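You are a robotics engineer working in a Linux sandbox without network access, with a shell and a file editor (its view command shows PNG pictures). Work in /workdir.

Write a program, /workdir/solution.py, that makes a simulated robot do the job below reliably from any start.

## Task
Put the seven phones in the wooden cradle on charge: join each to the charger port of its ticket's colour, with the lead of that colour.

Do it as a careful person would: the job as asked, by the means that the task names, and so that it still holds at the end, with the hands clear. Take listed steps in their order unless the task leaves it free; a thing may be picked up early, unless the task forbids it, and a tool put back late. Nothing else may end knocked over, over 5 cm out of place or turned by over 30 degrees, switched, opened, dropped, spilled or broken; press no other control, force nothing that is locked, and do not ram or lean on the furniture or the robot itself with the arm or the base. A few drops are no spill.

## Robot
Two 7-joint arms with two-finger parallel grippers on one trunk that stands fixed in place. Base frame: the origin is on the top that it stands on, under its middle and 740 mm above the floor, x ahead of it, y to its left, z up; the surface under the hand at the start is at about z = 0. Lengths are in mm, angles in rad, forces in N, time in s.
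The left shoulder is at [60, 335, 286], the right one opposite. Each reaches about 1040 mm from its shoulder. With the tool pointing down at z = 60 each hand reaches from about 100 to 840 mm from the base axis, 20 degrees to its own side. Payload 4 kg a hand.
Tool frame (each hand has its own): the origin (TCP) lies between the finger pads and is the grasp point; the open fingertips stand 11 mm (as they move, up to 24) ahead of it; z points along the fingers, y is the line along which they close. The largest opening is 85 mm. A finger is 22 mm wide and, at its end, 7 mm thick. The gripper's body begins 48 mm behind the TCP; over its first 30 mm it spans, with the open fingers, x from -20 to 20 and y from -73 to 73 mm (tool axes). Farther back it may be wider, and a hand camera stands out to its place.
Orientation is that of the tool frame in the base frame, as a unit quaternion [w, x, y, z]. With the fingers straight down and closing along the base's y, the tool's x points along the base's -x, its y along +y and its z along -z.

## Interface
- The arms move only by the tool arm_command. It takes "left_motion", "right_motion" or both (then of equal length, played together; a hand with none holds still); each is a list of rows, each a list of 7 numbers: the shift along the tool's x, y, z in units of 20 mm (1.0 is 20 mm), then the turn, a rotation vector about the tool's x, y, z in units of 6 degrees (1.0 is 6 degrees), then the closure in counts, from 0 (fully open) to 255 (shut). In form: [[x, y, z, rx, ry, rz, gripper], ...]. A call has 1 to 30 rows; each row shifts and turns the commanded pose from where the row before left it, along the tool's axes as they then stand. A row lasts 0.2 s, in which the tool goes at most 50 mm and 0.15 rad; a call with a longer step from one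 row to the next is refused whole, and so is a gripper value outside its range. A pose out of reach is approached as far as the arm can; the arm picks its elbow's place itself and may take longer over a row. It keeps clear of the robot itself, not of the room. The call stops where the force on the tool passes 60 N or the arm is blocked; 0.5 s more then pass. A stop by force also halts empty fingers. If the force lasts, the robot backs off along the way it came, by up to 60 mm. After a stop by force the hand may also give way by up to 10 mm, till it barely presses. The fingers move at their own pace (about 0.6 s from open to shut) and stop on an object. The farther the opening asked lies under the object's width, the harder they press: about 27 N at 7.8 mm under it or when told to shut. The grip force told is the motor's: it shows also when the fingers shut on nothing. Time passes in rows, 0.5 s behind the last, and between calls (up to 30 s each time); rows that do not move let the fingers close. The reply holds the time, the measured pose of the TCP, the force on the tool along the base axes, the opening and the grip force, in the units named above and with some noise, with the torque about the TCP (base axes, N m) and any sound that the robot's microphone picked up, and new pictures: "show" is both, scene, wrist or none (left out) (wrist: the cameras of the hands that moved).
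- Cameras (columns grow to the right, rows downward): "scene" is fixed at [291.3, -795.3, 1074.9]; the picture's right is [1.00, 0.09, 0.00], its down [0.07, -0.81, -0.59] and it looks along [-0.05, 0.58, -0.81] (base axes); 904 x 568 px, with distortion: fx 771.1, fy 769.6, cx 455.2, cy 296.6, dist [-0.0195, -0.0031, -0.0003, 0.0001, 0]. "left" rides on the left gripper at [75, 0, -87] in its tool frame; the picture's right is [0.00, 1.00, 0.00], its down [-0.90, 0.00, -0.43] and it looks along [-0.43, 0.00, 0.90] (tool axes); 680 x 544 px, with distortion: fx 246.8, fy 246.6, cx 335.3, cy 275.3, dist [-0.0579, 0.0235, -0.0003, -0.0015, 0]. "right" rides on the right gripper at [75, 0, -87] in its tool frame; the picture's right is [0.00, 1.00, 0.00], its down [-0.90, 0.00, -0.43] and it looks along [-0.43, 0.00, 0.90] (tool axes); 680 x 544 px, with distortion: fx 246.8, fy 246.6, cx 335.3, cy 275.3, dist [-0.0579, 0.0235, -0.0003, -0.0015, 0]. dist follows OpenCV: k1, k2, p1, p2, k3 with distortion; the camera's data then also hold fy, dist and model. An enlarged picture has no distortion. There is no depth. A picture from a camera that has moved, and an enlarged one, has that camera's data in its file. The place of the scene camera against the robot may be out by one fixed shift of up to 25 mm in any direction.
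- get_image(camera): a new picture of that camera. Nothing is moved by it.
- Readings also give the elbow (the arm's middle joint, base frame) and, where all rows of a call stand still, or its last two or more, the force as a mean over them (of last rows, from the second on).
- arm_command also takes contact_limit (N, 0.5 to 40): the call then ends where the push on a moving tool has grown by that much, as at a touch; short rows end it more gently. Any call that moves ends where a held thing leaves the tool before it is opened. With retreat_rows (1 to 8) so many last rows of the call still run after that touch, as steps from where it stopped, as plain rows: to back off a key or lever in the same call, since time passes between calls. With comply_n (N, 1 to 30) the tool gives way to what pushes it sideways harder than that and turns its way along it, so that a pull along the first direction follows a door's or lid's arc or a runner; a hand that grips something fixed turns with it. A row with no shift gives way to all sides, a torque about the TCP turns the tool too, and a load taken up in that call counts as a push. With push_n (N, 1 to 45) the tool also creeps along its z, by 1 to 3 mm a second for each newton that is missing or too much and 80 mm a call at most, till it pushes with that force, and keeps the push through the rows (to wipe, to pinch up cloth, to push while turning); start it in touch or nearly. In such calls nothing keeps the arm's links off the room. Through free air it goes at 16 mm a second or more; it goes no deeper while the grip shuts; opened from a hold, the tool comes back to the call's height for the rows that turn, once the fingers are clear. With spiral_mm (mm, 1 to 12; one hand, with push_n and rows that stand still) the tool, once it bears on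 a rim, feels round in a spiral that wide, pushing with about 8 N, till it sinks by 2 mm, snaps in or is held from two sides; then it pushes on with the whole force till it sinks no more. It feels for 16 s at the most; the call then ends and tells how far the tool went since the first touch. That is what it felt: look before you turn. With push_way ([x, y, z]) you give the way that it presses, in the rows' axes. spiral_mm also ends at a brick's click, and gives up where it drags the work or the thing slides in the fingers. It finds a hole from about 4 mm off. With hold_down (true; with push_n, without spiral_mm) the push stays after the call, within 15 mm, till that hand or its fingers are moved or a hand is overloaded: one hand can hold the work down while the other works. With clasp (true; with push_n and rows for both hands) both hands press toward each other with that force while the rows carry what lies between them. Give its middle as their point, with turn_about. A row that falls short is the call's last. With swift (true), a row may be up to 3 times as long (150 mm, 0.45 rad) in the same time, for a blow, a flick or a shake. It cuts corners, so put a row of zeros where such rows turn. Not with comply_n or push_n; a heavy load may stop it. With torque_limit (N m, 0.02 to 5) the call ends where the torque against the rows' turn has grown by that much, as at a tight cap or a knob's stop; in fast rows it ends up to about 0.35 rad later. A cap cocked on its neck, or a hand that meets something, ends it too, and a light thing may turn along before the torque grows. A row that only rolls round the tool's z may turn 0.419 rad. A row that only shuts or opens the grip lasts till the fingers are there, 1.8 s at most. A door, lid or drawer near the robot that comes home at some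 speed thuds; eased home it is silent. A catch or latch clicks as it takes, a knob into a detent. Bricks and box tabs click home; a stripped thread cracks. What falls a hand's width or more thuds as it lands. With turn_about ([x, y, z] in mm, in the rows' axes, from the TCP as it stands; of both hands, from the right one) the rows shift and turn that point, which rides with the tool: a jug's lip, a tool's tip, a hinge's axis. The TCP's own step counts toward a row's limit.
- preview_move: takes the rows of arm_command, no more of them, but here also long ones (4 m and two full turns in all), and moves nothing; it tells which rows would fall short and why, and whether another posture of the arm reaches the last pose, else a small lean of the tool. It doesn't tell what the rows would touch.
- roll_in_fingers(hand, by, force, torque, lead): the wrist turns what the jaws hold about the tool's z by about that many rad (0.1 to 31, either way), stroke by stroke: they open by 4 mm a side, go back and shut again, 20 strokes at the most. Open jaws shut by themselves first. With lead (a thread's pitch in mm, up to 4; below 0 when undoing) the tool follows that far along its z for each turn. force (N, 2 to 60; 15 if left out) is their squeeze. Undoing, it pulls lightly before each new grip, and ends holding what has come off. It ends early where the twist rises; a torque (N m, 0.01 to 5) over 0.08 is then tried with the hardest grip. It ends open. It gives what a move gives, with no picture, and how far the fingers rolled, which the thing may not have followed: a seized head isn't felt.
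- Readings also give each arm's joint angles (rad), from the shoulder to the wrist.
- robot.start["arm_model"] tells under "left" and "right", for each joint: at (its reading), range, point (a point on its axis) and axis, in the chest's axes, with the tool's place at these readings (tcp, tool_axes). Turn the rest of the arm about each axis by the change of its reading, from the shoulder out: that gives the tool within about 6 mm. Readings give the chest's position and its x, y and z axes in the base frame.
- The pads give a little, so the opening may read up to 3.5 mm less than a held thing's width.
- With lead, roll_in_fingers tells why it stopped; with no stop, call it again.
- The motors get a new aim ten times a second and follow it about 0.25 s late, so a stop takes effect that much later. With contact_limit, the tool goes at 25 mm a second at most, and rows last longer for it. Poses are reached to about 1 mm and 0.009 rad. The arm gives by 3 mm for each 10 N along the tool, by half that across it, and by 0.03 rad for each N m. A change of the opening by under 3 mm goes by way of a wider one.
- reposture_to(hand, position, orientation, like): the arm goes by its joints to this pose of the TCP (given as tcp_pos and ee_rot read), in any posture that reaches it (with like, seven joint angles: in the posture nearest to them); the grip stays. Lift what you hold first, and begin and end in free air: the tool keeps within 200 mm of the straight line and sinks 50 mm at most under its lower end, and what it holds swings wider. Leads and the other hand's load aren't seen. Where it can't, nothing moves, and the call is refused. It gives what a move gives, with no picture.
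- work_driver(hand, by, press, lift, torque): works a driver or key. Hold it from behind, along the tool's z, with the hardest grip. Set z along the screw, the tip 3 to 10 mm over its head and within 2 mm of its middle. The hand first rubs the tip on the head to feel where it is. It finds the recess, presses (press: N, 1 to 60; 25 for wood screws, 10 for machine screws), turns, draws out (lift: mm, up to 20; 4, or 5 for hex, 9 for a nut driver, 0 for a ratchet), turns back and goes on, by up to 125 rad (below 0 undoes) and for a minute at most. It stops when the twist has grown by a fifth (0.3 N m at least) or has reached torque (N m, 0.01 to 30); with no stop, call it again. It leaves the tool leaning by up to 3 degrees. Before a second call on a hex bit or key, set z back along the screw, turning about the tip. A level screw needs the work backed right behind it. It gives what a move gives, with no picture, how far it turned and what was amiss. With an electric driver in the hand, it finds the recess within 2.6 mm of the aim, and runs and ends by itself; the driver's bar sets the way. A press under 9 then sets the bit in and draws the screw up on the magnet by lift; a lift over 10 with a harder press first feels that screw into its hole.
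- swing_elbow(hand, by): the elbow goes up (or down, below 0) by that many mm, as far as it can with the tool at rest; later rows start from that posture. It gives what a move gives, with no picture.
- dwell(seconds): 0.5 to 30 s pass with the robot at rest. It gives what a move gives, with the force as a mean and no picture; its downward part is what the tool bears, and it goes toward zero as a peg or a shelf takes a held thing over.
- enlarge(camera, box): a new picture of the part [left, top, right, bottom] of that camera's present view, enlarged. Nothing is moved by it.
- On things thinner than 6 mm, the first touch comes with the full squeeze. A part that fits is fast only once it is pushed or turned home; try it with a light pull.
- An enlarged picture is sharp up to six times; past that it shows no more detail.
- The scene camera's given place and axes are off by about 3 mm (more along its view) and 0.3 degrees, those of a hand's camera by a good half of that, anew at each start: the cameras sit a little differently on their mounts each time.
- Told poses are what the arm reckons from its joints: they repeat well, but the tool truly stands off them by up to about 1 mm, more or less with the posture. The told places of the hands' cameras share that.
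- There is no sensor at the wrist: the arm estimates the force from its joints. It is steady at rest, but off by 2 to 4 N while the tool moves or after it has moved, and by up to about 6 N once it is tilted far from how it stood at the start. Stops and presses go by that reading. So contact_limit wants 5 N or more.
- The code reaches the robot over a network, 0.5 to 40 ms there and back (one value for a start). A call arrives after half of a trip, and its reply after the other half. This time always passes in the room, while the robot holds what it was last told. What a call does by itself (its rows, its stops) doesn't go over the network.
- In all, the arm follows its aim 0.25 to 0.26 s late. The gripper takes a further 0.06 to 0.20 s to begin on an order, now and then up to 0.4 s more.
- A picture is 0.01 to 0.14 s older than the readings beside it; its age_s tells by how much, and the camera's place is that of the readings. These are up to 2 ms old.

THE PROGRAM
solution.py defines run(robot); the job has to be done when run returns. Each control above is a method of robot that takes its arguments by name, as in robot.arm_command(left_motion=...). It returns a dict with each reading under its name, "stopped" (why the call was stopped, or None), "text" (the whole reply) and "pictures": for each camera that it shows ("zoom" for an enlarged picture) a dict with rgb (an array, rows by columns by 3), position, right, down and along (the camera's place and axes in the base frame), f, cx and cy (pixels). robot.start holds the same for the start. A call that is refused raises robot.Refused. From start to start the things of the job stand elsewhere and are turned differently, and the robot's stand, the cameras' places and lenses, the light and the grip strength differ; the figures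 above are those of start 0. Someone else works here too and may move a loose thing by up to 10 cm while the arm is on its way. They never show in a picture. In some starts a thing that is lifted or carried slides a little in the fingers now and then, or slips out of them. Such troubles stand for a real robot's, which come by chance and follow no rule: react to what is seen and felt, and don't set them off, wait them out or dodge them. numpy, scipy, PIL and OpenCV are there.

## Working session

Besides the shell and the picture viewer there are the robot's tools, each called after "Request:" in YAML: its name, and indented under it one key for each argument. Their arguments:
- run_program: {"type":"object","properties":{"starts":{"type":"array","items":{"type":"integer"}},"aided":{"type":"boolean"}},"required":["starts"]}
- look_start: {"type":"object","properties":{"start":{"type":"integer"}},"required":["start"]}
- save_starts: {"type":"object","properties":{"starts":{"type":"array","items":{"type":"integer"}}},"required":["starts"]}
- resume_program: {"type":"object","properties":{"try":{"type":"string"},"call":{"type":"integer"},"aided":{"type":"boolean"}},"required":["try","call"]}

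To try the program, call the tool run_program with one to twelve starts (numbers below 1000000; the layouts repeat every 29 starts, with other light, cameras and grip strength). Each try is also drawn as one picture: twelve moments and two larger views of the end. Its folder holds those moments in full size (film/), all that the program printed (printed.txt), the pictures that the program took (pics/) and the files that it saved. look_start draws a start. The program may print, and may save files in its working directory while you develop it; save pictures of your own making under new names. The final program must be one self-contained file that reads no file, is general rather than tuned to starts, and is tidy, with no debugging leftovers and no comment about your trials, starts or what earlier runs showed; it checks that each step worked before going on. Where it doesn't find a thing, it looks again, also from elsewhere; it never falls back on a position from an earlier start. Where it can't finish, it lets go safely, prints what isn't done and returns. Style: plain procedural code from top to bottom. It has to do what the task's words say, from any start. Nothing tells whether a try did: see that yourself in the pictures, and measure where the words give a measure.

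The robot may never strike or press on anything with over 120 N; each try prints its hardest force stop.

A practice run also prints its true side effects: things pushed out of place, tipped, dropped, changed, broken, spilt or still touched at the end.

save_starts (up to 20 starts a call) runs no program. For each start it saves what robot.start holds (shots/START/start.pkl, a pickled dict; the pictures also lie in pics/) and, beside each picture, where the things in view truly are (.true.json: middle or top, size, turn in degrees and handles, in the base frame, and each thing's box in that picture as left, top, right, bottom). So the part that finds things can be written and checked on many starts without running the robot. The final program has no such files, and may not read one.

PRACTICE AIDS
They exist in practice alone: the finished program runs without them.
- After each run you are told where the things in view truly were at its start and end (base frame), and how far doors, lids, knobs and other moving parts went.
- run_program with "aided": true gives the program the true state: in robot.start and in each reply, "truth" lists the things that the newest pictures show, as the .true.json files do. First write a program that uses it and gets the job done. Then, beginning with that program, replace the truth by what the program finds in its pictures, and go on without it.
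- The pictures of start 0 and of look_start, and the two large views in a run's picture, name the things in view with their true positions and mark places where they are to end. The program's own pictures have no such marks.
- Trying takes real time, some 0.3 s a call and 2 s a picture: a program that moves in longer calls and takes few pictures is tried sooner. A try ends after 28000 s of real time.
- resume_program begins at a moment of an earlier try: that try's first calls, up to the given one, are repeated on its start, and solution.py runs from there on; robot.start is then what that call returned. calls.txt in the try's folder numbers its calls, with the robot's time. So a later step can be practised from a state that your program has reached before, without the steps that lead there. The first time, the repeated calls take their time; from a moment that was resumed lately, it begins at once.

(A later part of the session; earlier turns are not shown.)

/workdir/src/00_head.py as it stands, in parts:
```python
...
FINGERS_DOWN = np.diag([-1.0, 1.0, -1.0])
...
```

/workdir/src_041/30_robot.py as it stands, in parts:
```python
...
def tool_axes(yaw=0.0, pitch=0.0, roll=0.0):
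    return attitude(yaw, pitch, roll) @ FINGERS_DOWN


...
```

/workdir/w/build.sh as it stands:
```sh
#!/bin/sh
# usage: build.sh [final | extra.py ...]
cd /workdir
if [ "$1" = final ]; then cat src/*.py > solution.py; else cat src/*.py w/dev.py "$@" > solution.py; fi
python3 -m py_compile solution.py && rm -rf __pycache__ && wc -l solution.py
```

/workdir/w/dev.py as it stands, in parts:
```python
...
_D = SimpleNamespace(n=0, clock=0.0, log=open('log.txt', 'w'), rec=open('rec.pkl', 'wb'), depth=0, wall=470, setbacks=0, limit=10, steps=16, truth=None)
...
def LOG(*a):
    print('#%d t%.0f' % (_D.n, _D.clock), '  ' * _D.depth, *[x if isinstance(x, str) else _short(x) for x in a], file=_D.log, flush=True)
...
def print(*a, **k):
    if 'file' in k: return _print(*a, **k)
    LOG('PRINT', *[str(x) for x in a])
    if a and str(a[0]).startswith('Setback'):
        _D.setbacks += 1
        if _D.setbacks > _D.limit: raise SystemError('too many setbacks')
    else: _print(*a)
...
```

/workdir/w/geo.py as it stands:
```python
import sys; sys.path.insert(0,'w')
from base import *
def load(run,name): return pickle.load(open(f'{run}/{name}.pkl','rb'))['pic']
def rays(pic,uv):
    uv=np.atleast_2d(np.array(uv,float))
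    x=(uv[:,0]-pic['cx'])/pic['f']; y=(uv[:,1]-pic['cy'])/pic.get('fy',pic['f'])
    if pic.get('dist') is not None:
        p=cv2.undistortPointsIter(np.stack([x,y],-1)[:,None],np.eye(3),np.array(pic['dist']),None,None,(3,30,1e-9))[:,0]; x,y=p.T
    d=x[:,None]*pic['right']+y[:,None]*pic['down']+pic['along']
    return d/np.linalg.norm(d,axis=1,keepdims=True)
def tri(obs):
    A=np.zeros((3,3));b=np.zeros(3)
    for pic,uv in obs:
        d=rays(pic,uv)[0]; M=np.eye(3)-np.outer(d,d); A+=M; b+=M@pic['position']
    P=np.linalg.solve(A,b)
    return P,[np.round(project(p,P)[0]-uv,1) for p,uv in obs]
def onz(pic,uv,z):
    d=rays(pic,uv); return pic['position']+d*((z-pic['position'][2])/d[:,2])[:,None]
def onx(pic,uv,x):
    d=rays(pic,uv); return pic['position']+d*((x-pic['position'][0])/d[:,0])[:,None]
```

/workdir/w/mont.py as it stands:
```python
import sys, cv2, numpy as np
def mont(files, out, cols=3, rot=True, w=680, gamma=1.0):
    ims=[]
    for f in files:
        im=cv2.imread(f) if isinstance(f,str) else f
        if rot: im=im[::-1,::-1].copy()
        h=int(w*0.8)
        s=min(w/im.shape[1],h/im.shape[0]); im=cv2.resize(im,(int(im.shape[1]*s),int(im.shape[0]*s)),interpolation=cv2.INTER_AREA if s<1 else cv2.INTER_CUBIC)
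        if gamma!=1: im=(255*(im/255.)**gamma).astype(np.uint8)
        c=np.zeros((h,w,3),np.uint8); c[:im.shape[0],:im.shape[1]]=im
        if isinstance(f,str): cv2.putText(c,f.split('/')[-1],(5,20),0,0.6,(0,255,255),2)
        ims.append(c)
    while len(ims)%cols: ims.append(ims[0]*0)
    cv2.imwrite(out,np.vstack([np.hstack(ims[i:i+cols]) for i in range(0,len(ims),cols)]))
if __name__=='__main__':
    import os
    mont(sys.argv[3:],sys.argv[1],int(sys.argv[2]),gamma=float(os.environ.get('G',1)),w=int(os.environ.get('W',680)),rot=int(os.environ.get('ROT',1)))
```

View /workdir/w/m.png

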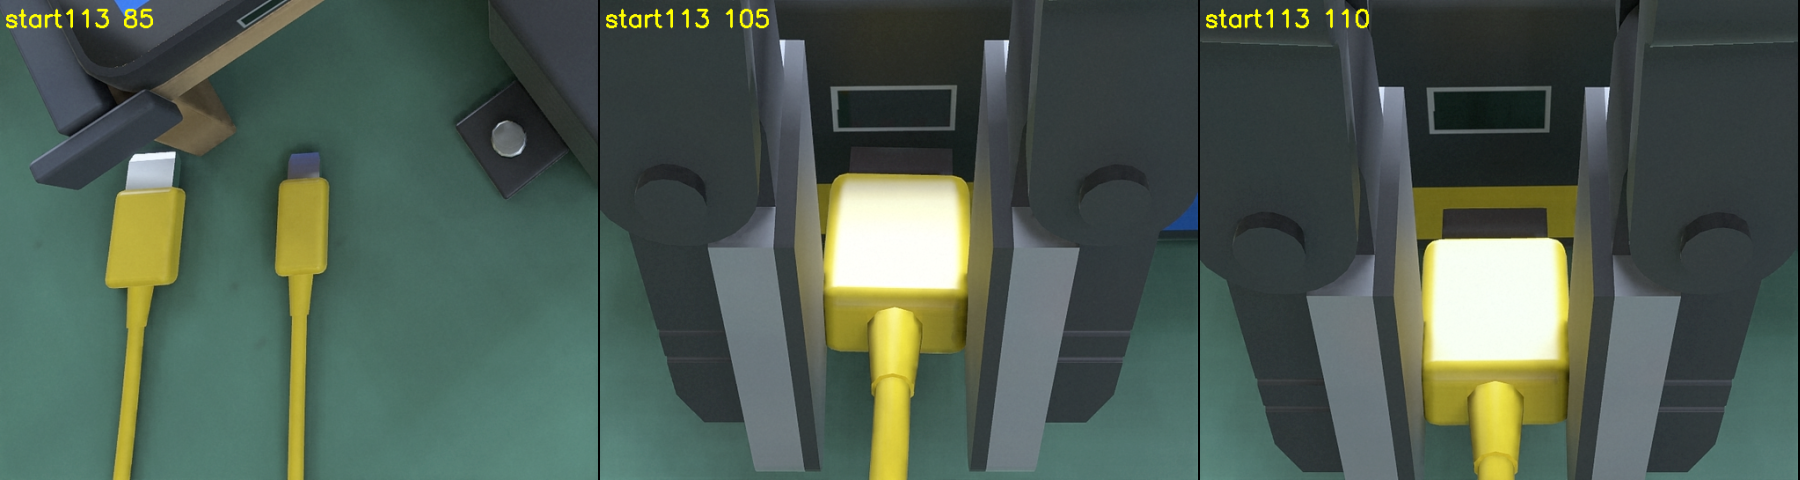

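```bash
cd /workdir && cat > w/x_yellow.py <<'EOF'
_run0=_run
_work=work_on
def work_on(job, colour):
    if job.leads['yellow'].steps >= 1: raise SystemError('one step done')
    return _work(job, colour)
def plan_grip(job, hand, plugs, clutter, spot):
    held=SimpleNamespace(colour='yellow', kind='wide', width=16.0, ready=True, centre=np.array([-9.9,0,20.7]), axes=FINGERS_DOWN)
    return SimpleNamespace(position=np.array([450.6,325.0,24.7]), axes=tool_axes(np.radians(-28.1)), opening=24.2, held=held, aside=np.zeros(3), room=2.5, score=6.7)
_draw=draw_out
def draw_out(job, hand, aside):
    p=hand.position; _draw(job, hand, aside); LOG('drawn', hand.position-p)
def _run(robot):
    _D.n = 81
    robot.start = robot.r.arm_command(left_motion=[[0]*7], right_motion=[[0]*7], show='wrist')
    _run0(robot)
EOF
w/build.sh w/x_yellow.py
```

```text
1502 solution.py
```

Request:
resume_program:
  try: "046_start200"
  call: 80

```text
start 200: the program ran to its end; ended at 248 s after 56 calls; force stops 0; side effects: none; picture: runs/048_start200/film.png
truly, at the start (base frame, mm): blue charging lead middle [240.0, 109.0, 3.0]; blue wide plug middle [336.0, 128.0, 5.0], turned -91.0 degrees; blue narrow plug middle [335.0, 88.0, 4.0], turned -91.0 degrees; yellow charging lead middle [372.0, 352.0, 2.0]; yellow wide plug middle [463.0, 317.0, 4.0], turned -123.0 degrees; yellow narrow plug middle [441.0, 284.0, 4.0], turned -123.0 degrees; red charging lead middle [263.0, 155.0, 3.0]; red wide plug middle [345.0, 206.0, 4.0], turned -69.0 degrees; red narrow plug middle [358.0, 169.0, 4.0], turned -70.0 degrees; white charging lead middle [250.0, -46.0, 2.0]; white wide plug middle [346.0, -26.0, 4.0], turned -90.0 degrees; white narrow plug middle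 [344.0, -66.0, 4.0], turned -90.0 degrees; green charging lead middle [232.0, -134.0, 2.0]; green wide plug middle [326.0, -107.0, 4.0], turned -86.0 degrees; green narrow plug middle [328.0, -147.0, 4.0], turned -86.0 degrees; purple charging lead middle [205.0, 35.0, 2.0]
truly, at the end (base frame, mm): blue charging lead middle [629.0, 408.0, 2.0]; blue wide plug middle [606.0, 508.0, 5.0], turned -2.0 degrees; blue narrow plug middle [673.0, 494.0, 4.0], turned -10.0 degrees; yellow charging lead middle [278.0, 170.0, 9.0]; yellow wide plug middle [388.0, 180.0, 26.0], turned -90.0 degrees; yellow narrow plug middle [341.0, 99.0, 4.0], turned -115.0 degrees; red charging lead middle [540.0, 410.0, 2.0]; red wide plug middle [519.0, 509.0, 4.0], turned 0.0 degrees; red narrow plug middle [574.0, 499.0, 4.0], turned -6.0 degrees; white charging lead middle [250.0, -46.0, 2.0]; white wide plug middle [346.0, -26.0, 4.0], turned -90.0 degrees; white narrow plug middle [344.0, -66.0, 4.0], turned -90.0 degrees; green charging lead middle [232.0, -134.0, 2.0]; green wide plug middle [326.0, -107.0, 4.0], turned -86.0 degrees; green narrow plug middle [328.0, -147.0, 4.0], turned -86.0 degrees; purple charging lead middle [205.0, 35.0, 2.0]
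one step done
```

```bash
cd /workdir && python3 w/lg.py 048_start200 105 230 | cut -c1-200 | grep -v "^#[0-9]* ELBOW"; python3 - <<'EOF'
import sys; sys.path.insert(0,'/workdir/w')
from lib import *
fs=sorted(glob.glob('/workdir/runs/048_start200/pics/*.png'),key=lambda f:int(os.path.basename(f).split('_')[0]))
mont(fs[-3:],'/workdir/w/m.png',3,w=560,gamma=0.8)
EOF
```

```text
#106 >start_lead yellow
#106 guesses_on = (<yellow narrow [443.0 283.3 3.] ypr[-30. -0. 0.] s1.00>, <yellow narrow [460.0 324.3 3.] ypr[-24. -0. 0.] s0.77>)
#112 seen = (<yellow narrow [442.4 283.2 4.1] ypr[-32.9 1.2 -2.3] s0.50>, <yellow narrow [457.7 323.6 4.5] ypr[-35.6 5.7 -3.5] s0.26>)
#115 move left [450.1 325.3 24.6] F [0.5 -1. 1.] w 24.70
#116 picked w 16.30
#117 drawn [-26.6 14.5 11.9]
#126 plug_lies_near = True
#128 way_past_cables = [0. 0. 0.]
#130 held <yellow wide w16.0 rTrue [-17.0 -0.2 20.7] ypr[0. -0. 0.]> pic130
#130 port = ([400.7 179.9 26.], 0.55)
#132 move left [373. 180.8 46.2] F [-9.5 0.4 1.9] w 16.1 heard: snap
#133 move left [373.5 180.6 46.1] F [-15. -1. 3.] w 16.10
#136 plug_in = True
#136 END real 148.2 cpu 8.33
```

View /workdir/w/m.png

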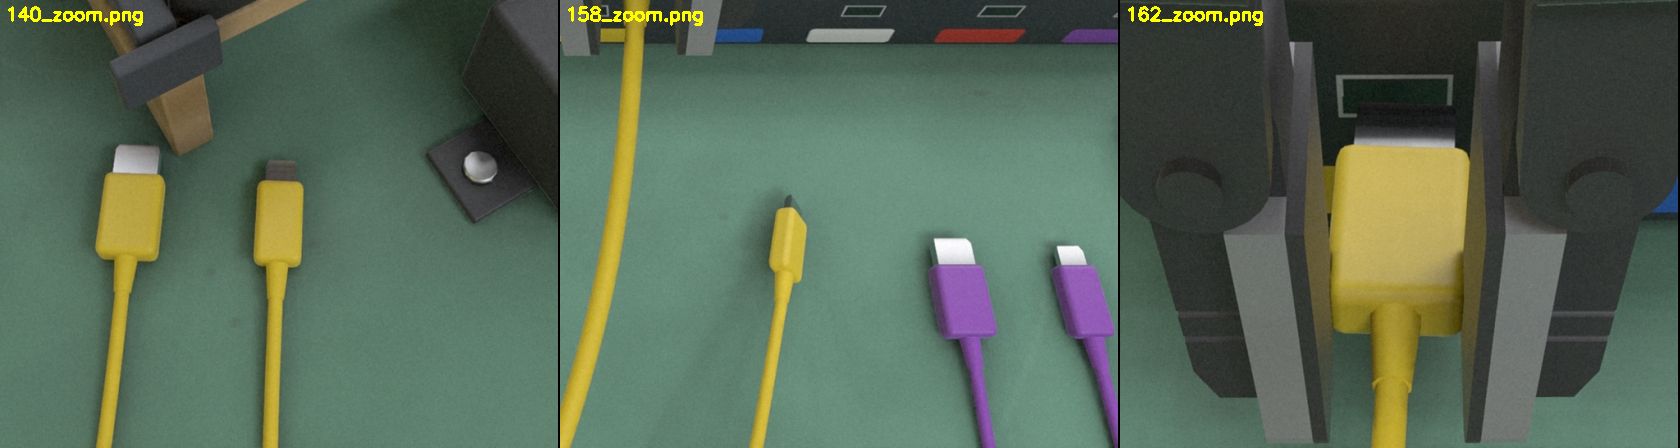

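```bash
cd /workdir && python3 w/lg.py 041_start193 526 560 | cut -c1-230; grep -h "seat_gap green wide" runs/041_start193/log.txt; python3 - <<'EOF'
import glob,re,collections
# pops that were heard outside an unplug
for f in sorted(glob.glob('/workdir/runs/0[3-4][0-9]_*/log.txt')):
    L=open(f).read().split('\n')
    for i,l in enumerate(L):
        if 'pop' in l and not any('>unplug' in k for k in L[max(i-7,0):i]): print(f.split('/')[3],l[:170])
EOF
```

```text
#526 plug_lies_near = True
#529 way_past_cables = [0.1 -31.5 -0.]
#531 held <green wide w16.0 rTrue [-4.6 0.8 20.6] ypr[0. -0. 0.]> pic531
#531 port = ([350.1 -170.1 26.], 0.85)
#533 move left [330.4 -170.3 44.8] F [-11.6 1.8 -1.6] w 16.00
#534 move left [332.8 -169.2 44.8] F [1. -0.2 -0.9] w 16.0 the left tool went since the first touch: [2.4, 1.3, 0.1] | heard: snap | STOP it sank and bears again, or is held from two sides
#535 move left [334.4 -169.2 45.1] F [-15. 5.6 5.4] w 16.00
#537 move left [338.8 -177.8 50.8] F [0.5 30.4 0.9] w 25.20
#538 plug_in = True
#538 >work_on green
#538 >finish_lead green narrow
#545 seen = (<green narrow [293.3 -298.3 2.9] ypr[-34.3 0.8 -1.9] s0.65>)
#545 plan_grip = <[291.1 -296.8 25.6] ypr[34.3 -5.7 0.] o19.5 held=<green narrow w12.5 rTrue [-4.8 0. 22.3] ypr[0. 5.7 -0.]> room=2.5 s5.20>
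#547 move right [290.7 -297.5 25.2] F [-0.1 1.3 0.5] w 19.30
#548 picked w 12.40
#551 way_past_cables = [0. 0. 0.]
#553 held <green narrow w12.5 rTrue [-8.4 0.7 21.5] ypr[0. 5.7 -0.]> pic553
#553 port = ([420.2 -95.6 72.5], 0.82)
#555 move right [404.1 -95.9 94.8] F [-11.5 0.7 3.2] w 12.40
#556 move right [407.7 -95.4 95.1] F [-1.6 2.2 -1.8] w 12.4 the right tool went since the first touch: [3.4, 0.5, 0.1] | heard: snap | STOP it sank and bears again, or is held from two sides
#557 move right [408.1 -95.4 95.4] F [-14.7 1.4 4.4] w 12.40
#560 plug_in = True
#586 t1015  seat_gap green wide (0.43, 0.02, 0.71)
030_start127 #651 t1133  pop (False, False)
033_start167 #462 t791      move right [ 327.9 -121.7   48.7] F [ -1.5   0.2 -13. ] w 15.90 heard: pop
033_start167 #556 t1000  pop (False, True)
041_start189 #518 t888        move right [440.1 -95.3 137.7] F [-1.1 -0.3  1.2] w 12.50 heard: pop
```

```bash
cd /workdir && python3 - <<'EOF'
import glob,re,numpy as np
n=0
for f in sorted(glob.glob('/workdir/runs/0[3-4][0-9]_*/log.txt')):
    L=open(f).read().split('\n')
    for i,l in enumerate(L):
        m=re.search(r'move (\w+) \[(.*?)\] F \[(.*?)\] w (\S+)',l)
        if not m: continue
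        F=np.array(m.group(3).split(),float); w=float(m.group(4)); n+=1
        if (np.linalg.norm(F)>22 or (np.hypot(F[1],F[2])>9.5 ) ): print(f.split('/')[3],' '.join(l.split())[:130])
print(n)
EOF
```

```text
031_start135 #432 t765 move right [312.7 256.3 413.2] F [ -0.4 -29.1 7.8] w 16.10
031_start138 #432 t762 move right [306.4 249.1 415.2] F [ -2.3 -17.6 -0.1] w 16.00
032_start167 #591 t1013 move right [302.3 249.4 412.4] F [ -0.3 -18.1 2.6] w 15.90
033_start167 #441 t758 move right [ 334.3 -120.9 50.5] F [ 5.6 3.4 -20.7] w 15.90
033_start167 #462 t791 move right [ 327.9 -121.7 48.7] F [ -1.5 0.2 -13. ] w 15.90 heard: pop
035_start167 #564 t989 move right [303.3 249.5 410.3] F [ -3. -16.1 1.1] w 15.90
041_start189 #562 t934 move right [ 446.1 -247.1 110.9] F [-3. -2.3 15.4] w 20.80
041_start189 #564 t936 move right [ 445.9 -246.5 111.9] F [-4.4 -1.7 10.7] w 20.30
041_start193 #435 t767 move right [307. 257.6 413.9] F [ -2.2 -26. 0.3] w 16.40
041_start193 #537 t946 move left [ 338.8 -177.8 50.8] F [ 0.5 30.4 0.9] w 25.20
2090
```

```bash
cd /workdir; ls src w; wc -l src/*.py; cat src/70_insert.py
```

```text
src:
00_head.py
20_pictures.py
30_robot.py
40_survey.py
45_bench.py
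50_plugs.py
60_grasp.py
70_insert.py
90_run.py

w:
_res.py
arm.py
b1.py
b2.py
b3.py
b4.py
base.py
body_fin.py
build.sh
c_collect.py
c_eval.py
c_eval2.py
c_plot.py
c_plot2.py
c_res.pkl
clut.py
colours.pkl
dev.py
e.py
e18.py
e20.py
e21.py
e23.py
e24.py
ed.py
end.py
endf.py
ex.py
final_036.py
final_046.py
geo.py
held_a.pkl
held_b.pkl
kcmp.py
last.py
lg.py
lib.py
m.png
m1.png
m2.png
mont.py
o1.txt
o2.txt
over.py
push.py
reg2.py
resume.py
sc.py
seq.py
sheet0.jpg
sheet18.jpg
sheet27.jpg
sheet9.jpg
surv.py
t.py
t1.py
t10.py
t10b.py
t11.py
t12.py
t13.py
t2.py
t3.py
t4.py
t5.py
t6.py
t7.py
t8.py
t9.py
t_59.py
t_all.py
t_j.py
t_land.py
t_marks.py
t_pitch.py
t_plan.py
t_rim.py
t_seat.py
top0.jpg
top15.jpg
unused.py
v.py
vl.py
x1.py
x2.py
x3.py
x_yellow.py
ycol.pkl
ycol.py
   58 src/00_head.py
  207 src/20_pictures.py
  145 src/30_robot.py
  149 src/40_survey.py
  118 src/45_bench.py
  135 src/50_plugs.py
  196 src/60_grasp.py
  162 src/70_insert.py
  218 src/90_run.py
 1388 total


# ---------------------------------------------------------------- plugging in

def look_at_held(hand):
    """Takes a picture of the held plug and what lies ahead of it, and measures anew how the plug sits."""
    held = hand.held
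    pic = look_at(hand, hand.position + hand.axes @ (held.centre - 9 * X), 66)
    centre, axes = hand.position + hand.axes @ held.centre, hand.axes @ held.axes
    image = colour_strength(pic, held.colour)
    level = np.median(sample(image, project(pic, centre + plug_pattern(held.kind)[0][:35] @ axes[:, :2].T)))
    image = np.clip(image / max(float(level), 0.1), 0.5, 0.85)

    def outline(*pose):
        points, normals = body_outline(BODY[held.kind] - 0.45 * Y)(*pose)
        behind_tip = points[:, 0] < BODY[held.kind][0] / 2 - ROUNDING - 0.2
        return points[behind_tip], normals[behind_tip]

    offset, _ = best_shift(pic, image, outline, centre, axes,
                           steps_along(axes[:, 0], 8, 0.4), steps_along(axes[:, 1], 1.2, 0.4))
    centre, _, share = fit_shape([(pic, image)], outline, centre + offset, axes,
                                 [4, 1, 1e-4, 1e-4, 1e-4, 1e-4], [1.2, 0.8, 0.5])
    if share > 0.2:
        held.centre = (centre - hand.position) @ hand.axes
    return pic


def measure_port(pic, port, kind):
    outline = frame_outline(ROWS[kind].frame)
    offset, _ = best_shift(pic, pic["grey"], outline, port.centre, port.axes,
                           steps_along(port.axes[:, 0], 5, 0.25), steps_along(port.axes[:, 1], 4, 0.25), line=True)
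    return fit_shape([(pic, pic["grey"])], outline, port.centre + offset, port.axes,
                     [3, 3, 0.02, 1e-4, 1e-4, 1e-4], [0.8, 0.6, 0.5], line=True)


def pose_before_port(held, mouth, port_axes, gap):
    """Tool pose that holds the plug's tip gap mm in front of a port's mouth."""
    axes = port_axes @ held.axes.T
    centre = mouth - (gap + TIP[held.kind] + BODY[held.kind][0] / 2) * port_axes[:, 0]
    return centre - axes @ held.centre, axes


def way_past_cables(job, hand, port):
    """The sideways offset at which the hand passes up and down before a port, beside a cable that hangs over it."""
    for colour in COLOURS:
        phone, other = ((job.ports[colour, kind].centre - port.centre) @ port.axes for kind in ("narrow", "wide"))
        if (colour, "narrow") in job.seated and phone[2] > 20 and abs(phone[1]) < 35:
            sides = phone[1] + np.arange(-32, 33.0)
            points = grid(port.centre + phone[2] * Z, *port.axes.T[:2], np.arange(-30, -16), sides)
            seen = (labels_at(look_at(hand, points[0, 32], 150), points) == number_of(colour)).nonzero()[1]
            cable = np.median(sides[seen]) if len(seen) > 8 else phone[1]
            side = -np.sign(cable if abs(cable) > 10 else other[1] + 1)
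            return side * max(side * (cable + phone[1]) / 2 + 29, 0) * port.axes[:, 1]
    return np.zeros(3)


def back_off(hand, port, aside):
    """Lets go of a seated plug and leaves it upward, by the way that passes the cables."""
    release(hand)
    above = hand.position + 11 * Z
    move(hand, (above, hand.axes), (above + 1.2 * aside - 10 * port.axes[:, 0], hand.axes), step=12)
    lift_hand(hand)


def push_home(hand, port):
    """Pushes the held plug on from just before its port, feeling round if it meets the rim; tells if it snapped in.

    If it did not, it is drawn back.
    """
    ahead, start, axes = port.axes[:, 0], hand.position, hand.axes
    push = dict(push_n=15, push_way=(ahead @ axes).tolist())
    heard = shift(hand, (TIP[hand.held.kind] + 12.5) * ahead, step=2.5, contact_limit=16)["text"]
    check_hold(hand)
    if "snap" not in heard:
        heard = play(hand, still_rows(hand, 2), spiral_mm=4, **push)["text"]
    if "snap" in heard:
        play(hand, still_rows(hand, 5), **push)
    else:
        move(hand, (hand.position - 14 * ahead, hand.axes), (start - 2 * ahead, axes), step=10, rest=1)
    check_hold(hand)
    return "snap" in heard


def plug_in(job, hand):
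    """Takes the held plug to its port and pushes it home; tells whether that worked."""
    held = hand.held
    port = job.ports[held.colour, held.kind]
    ahead = port.axes[:, 0]
    position, axes = pose_before_port(held, port.centre, port.axes, 8)
    lift_hand(hand)
    move(hand, (at_height(position, CLEAR_HEIGHT), axes), step=24, rest=1)
    aside = way_past_cables(job, hand, port)
    beside = position - 8 * ahead + aside
    move(hand, (at_height(beside, CLEAR_HEIGHT), axes), (beside, axes), (position, axes), step=24, rest=2)
    for lift in (0.3, 2.5, -2):
        check_hold(hand)
        mouth, _, share = measure_port(look_at_held(hand), port, held.kind)
        if held.centre[0] > 0:
            break
        aim = (mouth if share > 0.3 else port.centre) + lift * Z
        move(hand, pose_before_port(held, aim, port.axes, 6), step=10, rest=1)
        try:
            snapped = push_home(hand, port)
        except Setback:
            # The plug may have stayed in its port, so it is looked for there first.
            job.seated.add((held.colour, held.kind))
            hand.doubts_seats = True
            raise
        if snapped:
            job.seated.add((held.colour, held.kind))
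            back_off(hand, port, aside)
            return True
    move(hand, (beside, axes), (at_height(beside, CLEAR_HEIGHT), axes), step=24)
    return False


def unplug(job, colour, kind, gap=0):
    """Pulls a plug that stands out by gap mm out of its port, and returns the hand that holds it."""
    port = job.ports[colour, kind]
    hand = hand_for(job, port.centre)
    _, width, height = BODY[kind]
    held = SimpleNamespace(colour=colour, kind=kind, ready=True, width=width,
                           centre=np.array([-5, 0, FINGERTIP - height / 2 - 0.8]), axes=FINGERS_DOWN)
    position, axes = pose_before_port(held, port.centre, port.axes, gap - TIP[kind])
    use_hand(job, hand)
    set_opening(hand, width + 8)
    travel(hand, at_height(position, CLEAR_HEIGHT), axes, rest=1)
    aside = 1.2 * way_past_cables(job, hand, port)
    travel(hand, position + aside + HOVER * Z, axes, step=12)
    job.seated.discard((colour, kind))
    take_grip(job, hand, SimpleNamespace(position=position, axes=axes, opening=width + 8, held=held, aside=aside))
    shift(hand, -25 * port.axes[:, 0], step=5)
    shift(hand, aside, step=12)
    hand.doubts_seats = False
    return hand


def seat_gap(pic, port, colour, kind):
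    """How far a plug stands out of its port in a picture, how much askew it is, and how well it shows there."""
    outline, image = body_outline(BODY[kind]), colour_strength(pic, colour)
    home = port.centre - BODY[kind][0] / 2 * port.axes[:, 0]
    offset, _ = best_shift(pic, image, outline, home - 4 * port.axes[:, 0], port.axes,
                           steps_along(port.axes[:, 0], 6, 0.4), steps_along(port.axes[:, 1], 2.4, 0.4))
    centre, axes, share = fit_shape([(pic, image)], outline, home - 4 * port.axes[:, 0] + offset, port.axes,
                                    [3, 2, 0.01, 0.01, 0.01, 0.1], [1.2, 0.8, 0.6, 0.6])
    return (home - centre) @ port.axes[:, 0], abs(axes[:, 0] @ port.axes[:, 1]), share


def stands_out(job, colour, kind):
    """How far a plug stands out of its port: 0 if it shows straight and home from one place or another."""
    port = job.ports[colour, kind]
    hand = hand_for(job, port.centre)
    use_hand(job, hand)
    set_opening(hand, 85)
    gaps = []
    for side in (0, 35, -35):
        travel(hand, *leaning(hand, at_height(port.centre + (25, side, 0), CLEAR_HEIGHT + 10), tool_axes()), rest=1)
        gap, skew, share = seat_gap(look_at(hand, port.centre - 12 * X, 70), port, colour, kind)
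        if share > 0.3 and gap < 2 and skew < 0.035:
            return 0
        gaps.append(gap)
    return max(np.median(gaps), 1)
```

```bash
cd /workdir; cat src/60_grasp.py; cat w/build.sh
```

```text
# ---------------------------------------------------------------- picking leads up and laying them down

def finger_room(job, position, axes, opening, points, radii):
    """The gap that the gripper, coming down to a pose, leaves to the given balls.

    It is far below 0 if the gripper meets the furniture or a plug that is already in its port.
    """
    def gaps(places):
        along, beside, height = ((np.reshape(places, (-1, 3)) - position) @ axes).T
        outside = np.stack([np.abs(along) - 11, np.abs(beside) - opening / 2 - 7, -FINGERTIP - height])
        return np.linalg.norm(np.maximum(outside, 0), axis=0) + np.minimum(outside.max(0), 0)

    shell = [(along, side * (opening / 2 + beside), height - FINGERTIP) for front, back, beside, height in GRIPPER
             for along in (front, -back) for side in (-1, 0, 1)]
    plugged = [job.ports[key].centre - behind * X for key in job.seated for behind in (8, 20, 32)]
    if in_furniture(job, position + np.array(shell) @ axes.T, 1.0).any() or (gaps(plugged) < 8).any():
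        return -50.0
    return (gaps(points) - radii).min(initial=2.5)


def way_under_arcs(job, position, arcs):
    """The offset to the right at which the hand passes up and down beside the arcs that hang over a position."""
    ahead, left, _ = ((arcs - position) @ job.charger.axes).T
    over = (np.abs(ahead + 10) < 40) & (np.abs(left) < 30)
    return (left[over].min(initial=30) - 30) * job.charger.axes[:, 1]


def grip_at(job, hand, plug, tip, heading, opening, width, clutter, others):
    """A grip across a heading with the fingertips at tip; the tool is pitched if the arm needs that."""
    yaw = tool_yaw(job, hand, tip, heading)
    for pitch in sorted(np.linspace(0.5, -0.5, 11).round(1), key=abs):
        axes = tool_axes(yaw, pitch)
        position = tip - FINGERTIP * axes[:, 2] + 11 * abs(pitch) * Z
        if in_reach(hand, position, axes):
            break
    forward, slope = np.cos(heading - yaw) > 0, angles_of(plug.axes)[1]
    held = SimpleNamespace(colour=plug.colour, kind=plug.kind, width=width,
                           ready=forward and abs(pitch - slope) < 0.25,
                           centre=(plug.centre - position) @ axes * (1, 0, 1),
                           axes=axes.T @ attitude(yaw if forward else yaw + np.pi, slope))
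    aside = way_under_arcs(job, position, clutter.arcs)
    room = min(finger_room(job, place, axes @ FINGERS_DOWN, opening, clutter.points[others], clutter.radii[others])
               for place in (position, position + aside + HOVER * Z))
    room -= 50 * (not in_reach(hand, position, axes))
    score = room - 8 * max(abs(pitch) - 0.3, 0)
    return SimpleNamespace(position=position, axes=axes, opening=opening, held=held, aside=aside,
                           room=room, score=score)


def grips_on_body(job, hand, plug, clutter):
    """Ways to grip a plug. After a grip that is ready, the plug can go straight into its port."""
    length, width, height = BODY[plug.kind]
    heading, pitch, roll = angles_of(plug.axes)
    on_edge = abs(roll) > 0.8
    flat = plug.centre[2] < height / 2 + 2.5 and abs(pitch) < 0.15 and not on_edge
    if flat:
        plug.centre, plug.axes, roll = at_height(plug.centre, height / 2), attitude(heading), 0
    turn = wrapped(heading - tool_yaw(job, hand, plug.centre, heading), np.pi)
    across = (width * abs(np.cos(roll)) + height * abs(np.sin(roll))) * np.cos(turn) + length * abs(np.sin(turn))
    local = np.abs((clutter.points - plug.centre) @ plug.axes)
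    others = (clutter.numbers != number_of(plug.colour)) | (local[:, 1] > width / 2 + 1) | (local[:, 0] > 40)
    grips = []
    for back, rise, gap, left in itertools.product((5, 2, 10, -6), (0, 3.6), (3.5, 1.8), (0, -1.5, 1.5)):
        if abs(left) > gap - 1.5 or rise > height - 4:
            continue
        floor = rise + 0.8 + (0 if flat else max(plug.centre[2] - height / 2 - 1.5, 0))
        tip = at_height(plug.centre + attitude(heading) @ (-back, left, 0), floor)
        grip = grip_at(job, hand, plug, tip, heading, across + 2 * gap, height if on_edge else width, clutter, others)
        grip.held.ready &= back > 0 and not on_edge
        grip.score += 2 * grip.held.ready - 4 * on_edge + 0.2 * gap - 0.3 * rise - 0.1 * (abs(back - 5) + abs(left))
        grips.append(grip)
    return grips


def grips_on_cable(job, hand, plug, clutter):
    """Ways to pinch a straight stretch of the cable not far behind a plug."""
    own = clutter.numbers == number_of(plug.colour)
    ahead, left, up = ((clutter.points - plug.centre) @ plug.axes).T
    grips = []
    for middle in clutter.points[own & (ahead < -32) & (np.hypot(left, up) < -0.2 * ahead)][::4]:
        distances = np.linalg.norm(clutter.points - middle, axis=1)
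        stretch = clutter.points[own & (distances < 10)]
        centre = stretch.mean(0)
        _, spread, directions = np.linalg.svd((stretch - centre)[:, :2] / len(stretch) ** 0.5, full_matrices=False)
        if len(stretch) < 10 or spread[0] < 4.5 or spread[1] > 1.1:
            continue
        toward = directions[0] * np.sign(directions[0] @ plug.axes[:2, 0])
        others = ~own | (np.abs((clutter.points - centre)[:, :2] @ directions[1]) > 3)
        for gap in (3.8, 2.3):
            grip = grip_at(job, hand, plug, at_height(centre, max(centre[2] - 4.5, 0.3)), np.arctan2(*toward[::-1]),
                           CABLE + 2 * gap, CABLE, clutter, others)
            grip.held.ready = False
            grip.score += 0.2 * gap - 1 - 0.01 * np.linalg.norm(centre - plug.centre)
            grips.append(grip)
    return grips


def off_view(place, spot):
    """By how much a place is too far from a spot for close views of the spot to show all that lies round it."""
    return max(np.linalg.norm((place - spot)[:2]) - 45, 0)


def plan_grip(job, hand, plugs, clutter, spot):
    """The best grip at one of the plugs, by choice the wide one, and unlike the grips that have failed before."""
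    grips = []
    for plug in plugs:
        if plug.score > 0.3 and (plug.colour, plug.kind) not in job.seated:
            grips += grips_on_body(job, hand, plug, clutter)
        grips += grips_on_cable(job, hand, plug, clutter)
    for grip in grips:
        grip.room -= 0.4 * off_view(grip.position, spot)
        grip.score -= 0.4 * off_view(grip.position, spot)
        grip.score += 2 * (grip.held.kind == "wide" and (grip.held.colour, "wide") not in job.seated)
        grip.score += 6 * (job.leads[grip.held.colour].twisted and grip.held.width == CABLE)
        grip.score -= sum(2 * np.exp(-np.linalg.norm(grip.position - place) / 10) for place in job.missed)
    return max((grip for grip in grips if grip.room > -20), key=lambda grip: grip.score, default=None)


def take_grip(job, hand, grip):
    """Comes down to a grip and checks by the opening that the fingers hold what they were meant to.

    If they don't, or if a finger has come to stand on something, they spread, which moves aside what was in their way.
    """
    way = grip.position + np.array([HOVER * Z + grip.aside, HOVER * Z, 0 * Z])
    stopped = move(hand, *[(place, grip.axes) for place in way], step=5, contact_limit=8)["stopped"]
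    blocked = hand.position[2] - grip.position[2] > 2
    if stopped:
        shift(hand, (-1.5 if blocked else 1.5) * Z)
    if not blocked:
        work_fingers(hand, 0)
    if blocked or abs(hand.width - grip.held.width) > 1.5:
        job.missed.append(grip.position)
        work_fingers(hand, grip.opening + 16)
        raise Setback(f"the grip on the {grip.held.colour} lead missed")
    hand.held = grip.held
    hand.held.centre += (grip.position - hand.position) @ grip.axes * (1, 0, 1)


def draw_out(job, hand, aside):
    """Raises a gripped plug a little and draws it from under the arcs and the cradle's rim, which would catch it."""
    nose = hand.axes @ (hand.held.centre + 20 * hand.held.axes[:, 0]) * (1, 1, 0)
    back = nose * in_furniture(job, at_height(hand.position + nose, 60), 10)
    above = hand.position + HOVER * Z
    move(hand, (above, hand.axes), (above + aside - back, hand.axes), step=6)


def holds(hand):
    return hand.held is not None and abs(hand.width - hand.held.width) < 2


def check_hold(hand):
    if not holds(hand):
        raise Setback(f"the {hand.held.colour} lead has slipped out")


def lower_lead(job, hand, spot, heading, aside=0):
    """Lifts the held lead till it hangs free, and lowers it over a spot till its other plug lies on the bench.

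    That plug leaves and meets the bench slowly, so that it does not swing, and it is not carried over the cradle.
    It meets the bench farther right by aside. A pinched cable rolls in the fingers, so such a lead is laid over
    sideways in any case, which leaves its narrow plug on the right.
    """
    aside += (hand.held.width == CABLE) * (70 if hand.held.kind == "wide" else -85)
    yaw = hand.side * max(hand.side * wrist_angles(hand, hand.axes)[0], 0)
    touching = 255 - max(np.linalg.norm(hand.held.centre[:2]) - 5, 0)
    for height, step in ((touching - 30, 40), (touching + 40, 10), (HANG_HEIGHT, 40)):
        glide(hand, at_height(hand.position, height), tool_axes(yaw), step)
    axes = tool_axes(heading + np.pi * (hand.held.axes[0, 0] > 0))
    over = at_height(spot + attitude(heading) @ (30, -aside, 0), HANG_HEIGHT)
    if in_furniture(job, np.linspace(hand.position, over, 30) * (1, 1, 0), 20)[3:-3].any():
        glide(hand, on_bench(job, -50, 350, HANG_HEIGHT), tool_axes(np.pi / 2))
    for height, step in ((HANG_HEIGHT, 40), (touching + 25, 40), (touching - 20, 4)):
        glide(hand, at_height(over, height), axes, step)
    glide(hand, at_height(spot, CLEAR_HEIGHT), axes, 20)
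    check_hold(hand)


def release(hand):
    work_fingers(hand, max(hand.width + 6, 16))
    hand.held = None


def lift_hand(hand):
    move(hand, (at_height(hand.position, max(hand.position[2], CLEAR_HEIGHT)), hand.axes), step=24)


def put_down(hand):
    """Sets what the hand holds down right below it, and lifts the hand off."""
    upright = tool_axes(wrist_angles(hand, hand.axes)[0])
    position, axes = leaning(hand, at_height(hand.position, FINGERTIP + 2), upright)
    move(hand, (at_height(position, min(hand.position[2], 72)), axes), step=24)
    move(hand, (position, axes), step=5, contact_limit=8)
    release(hand)
    lift_hand(hand)
#!/bin/sh
# usage: build.sh [final | extra.py ...]
cd /workdir
if [ "$1" = final ]; then cat src/*.py > solution.py; else cat src/*.py w/dev.py "$@" > solution.py; fi
python3 -m py_compile solution.py && rm -rf __pycache__ && wc -l solution.py
```

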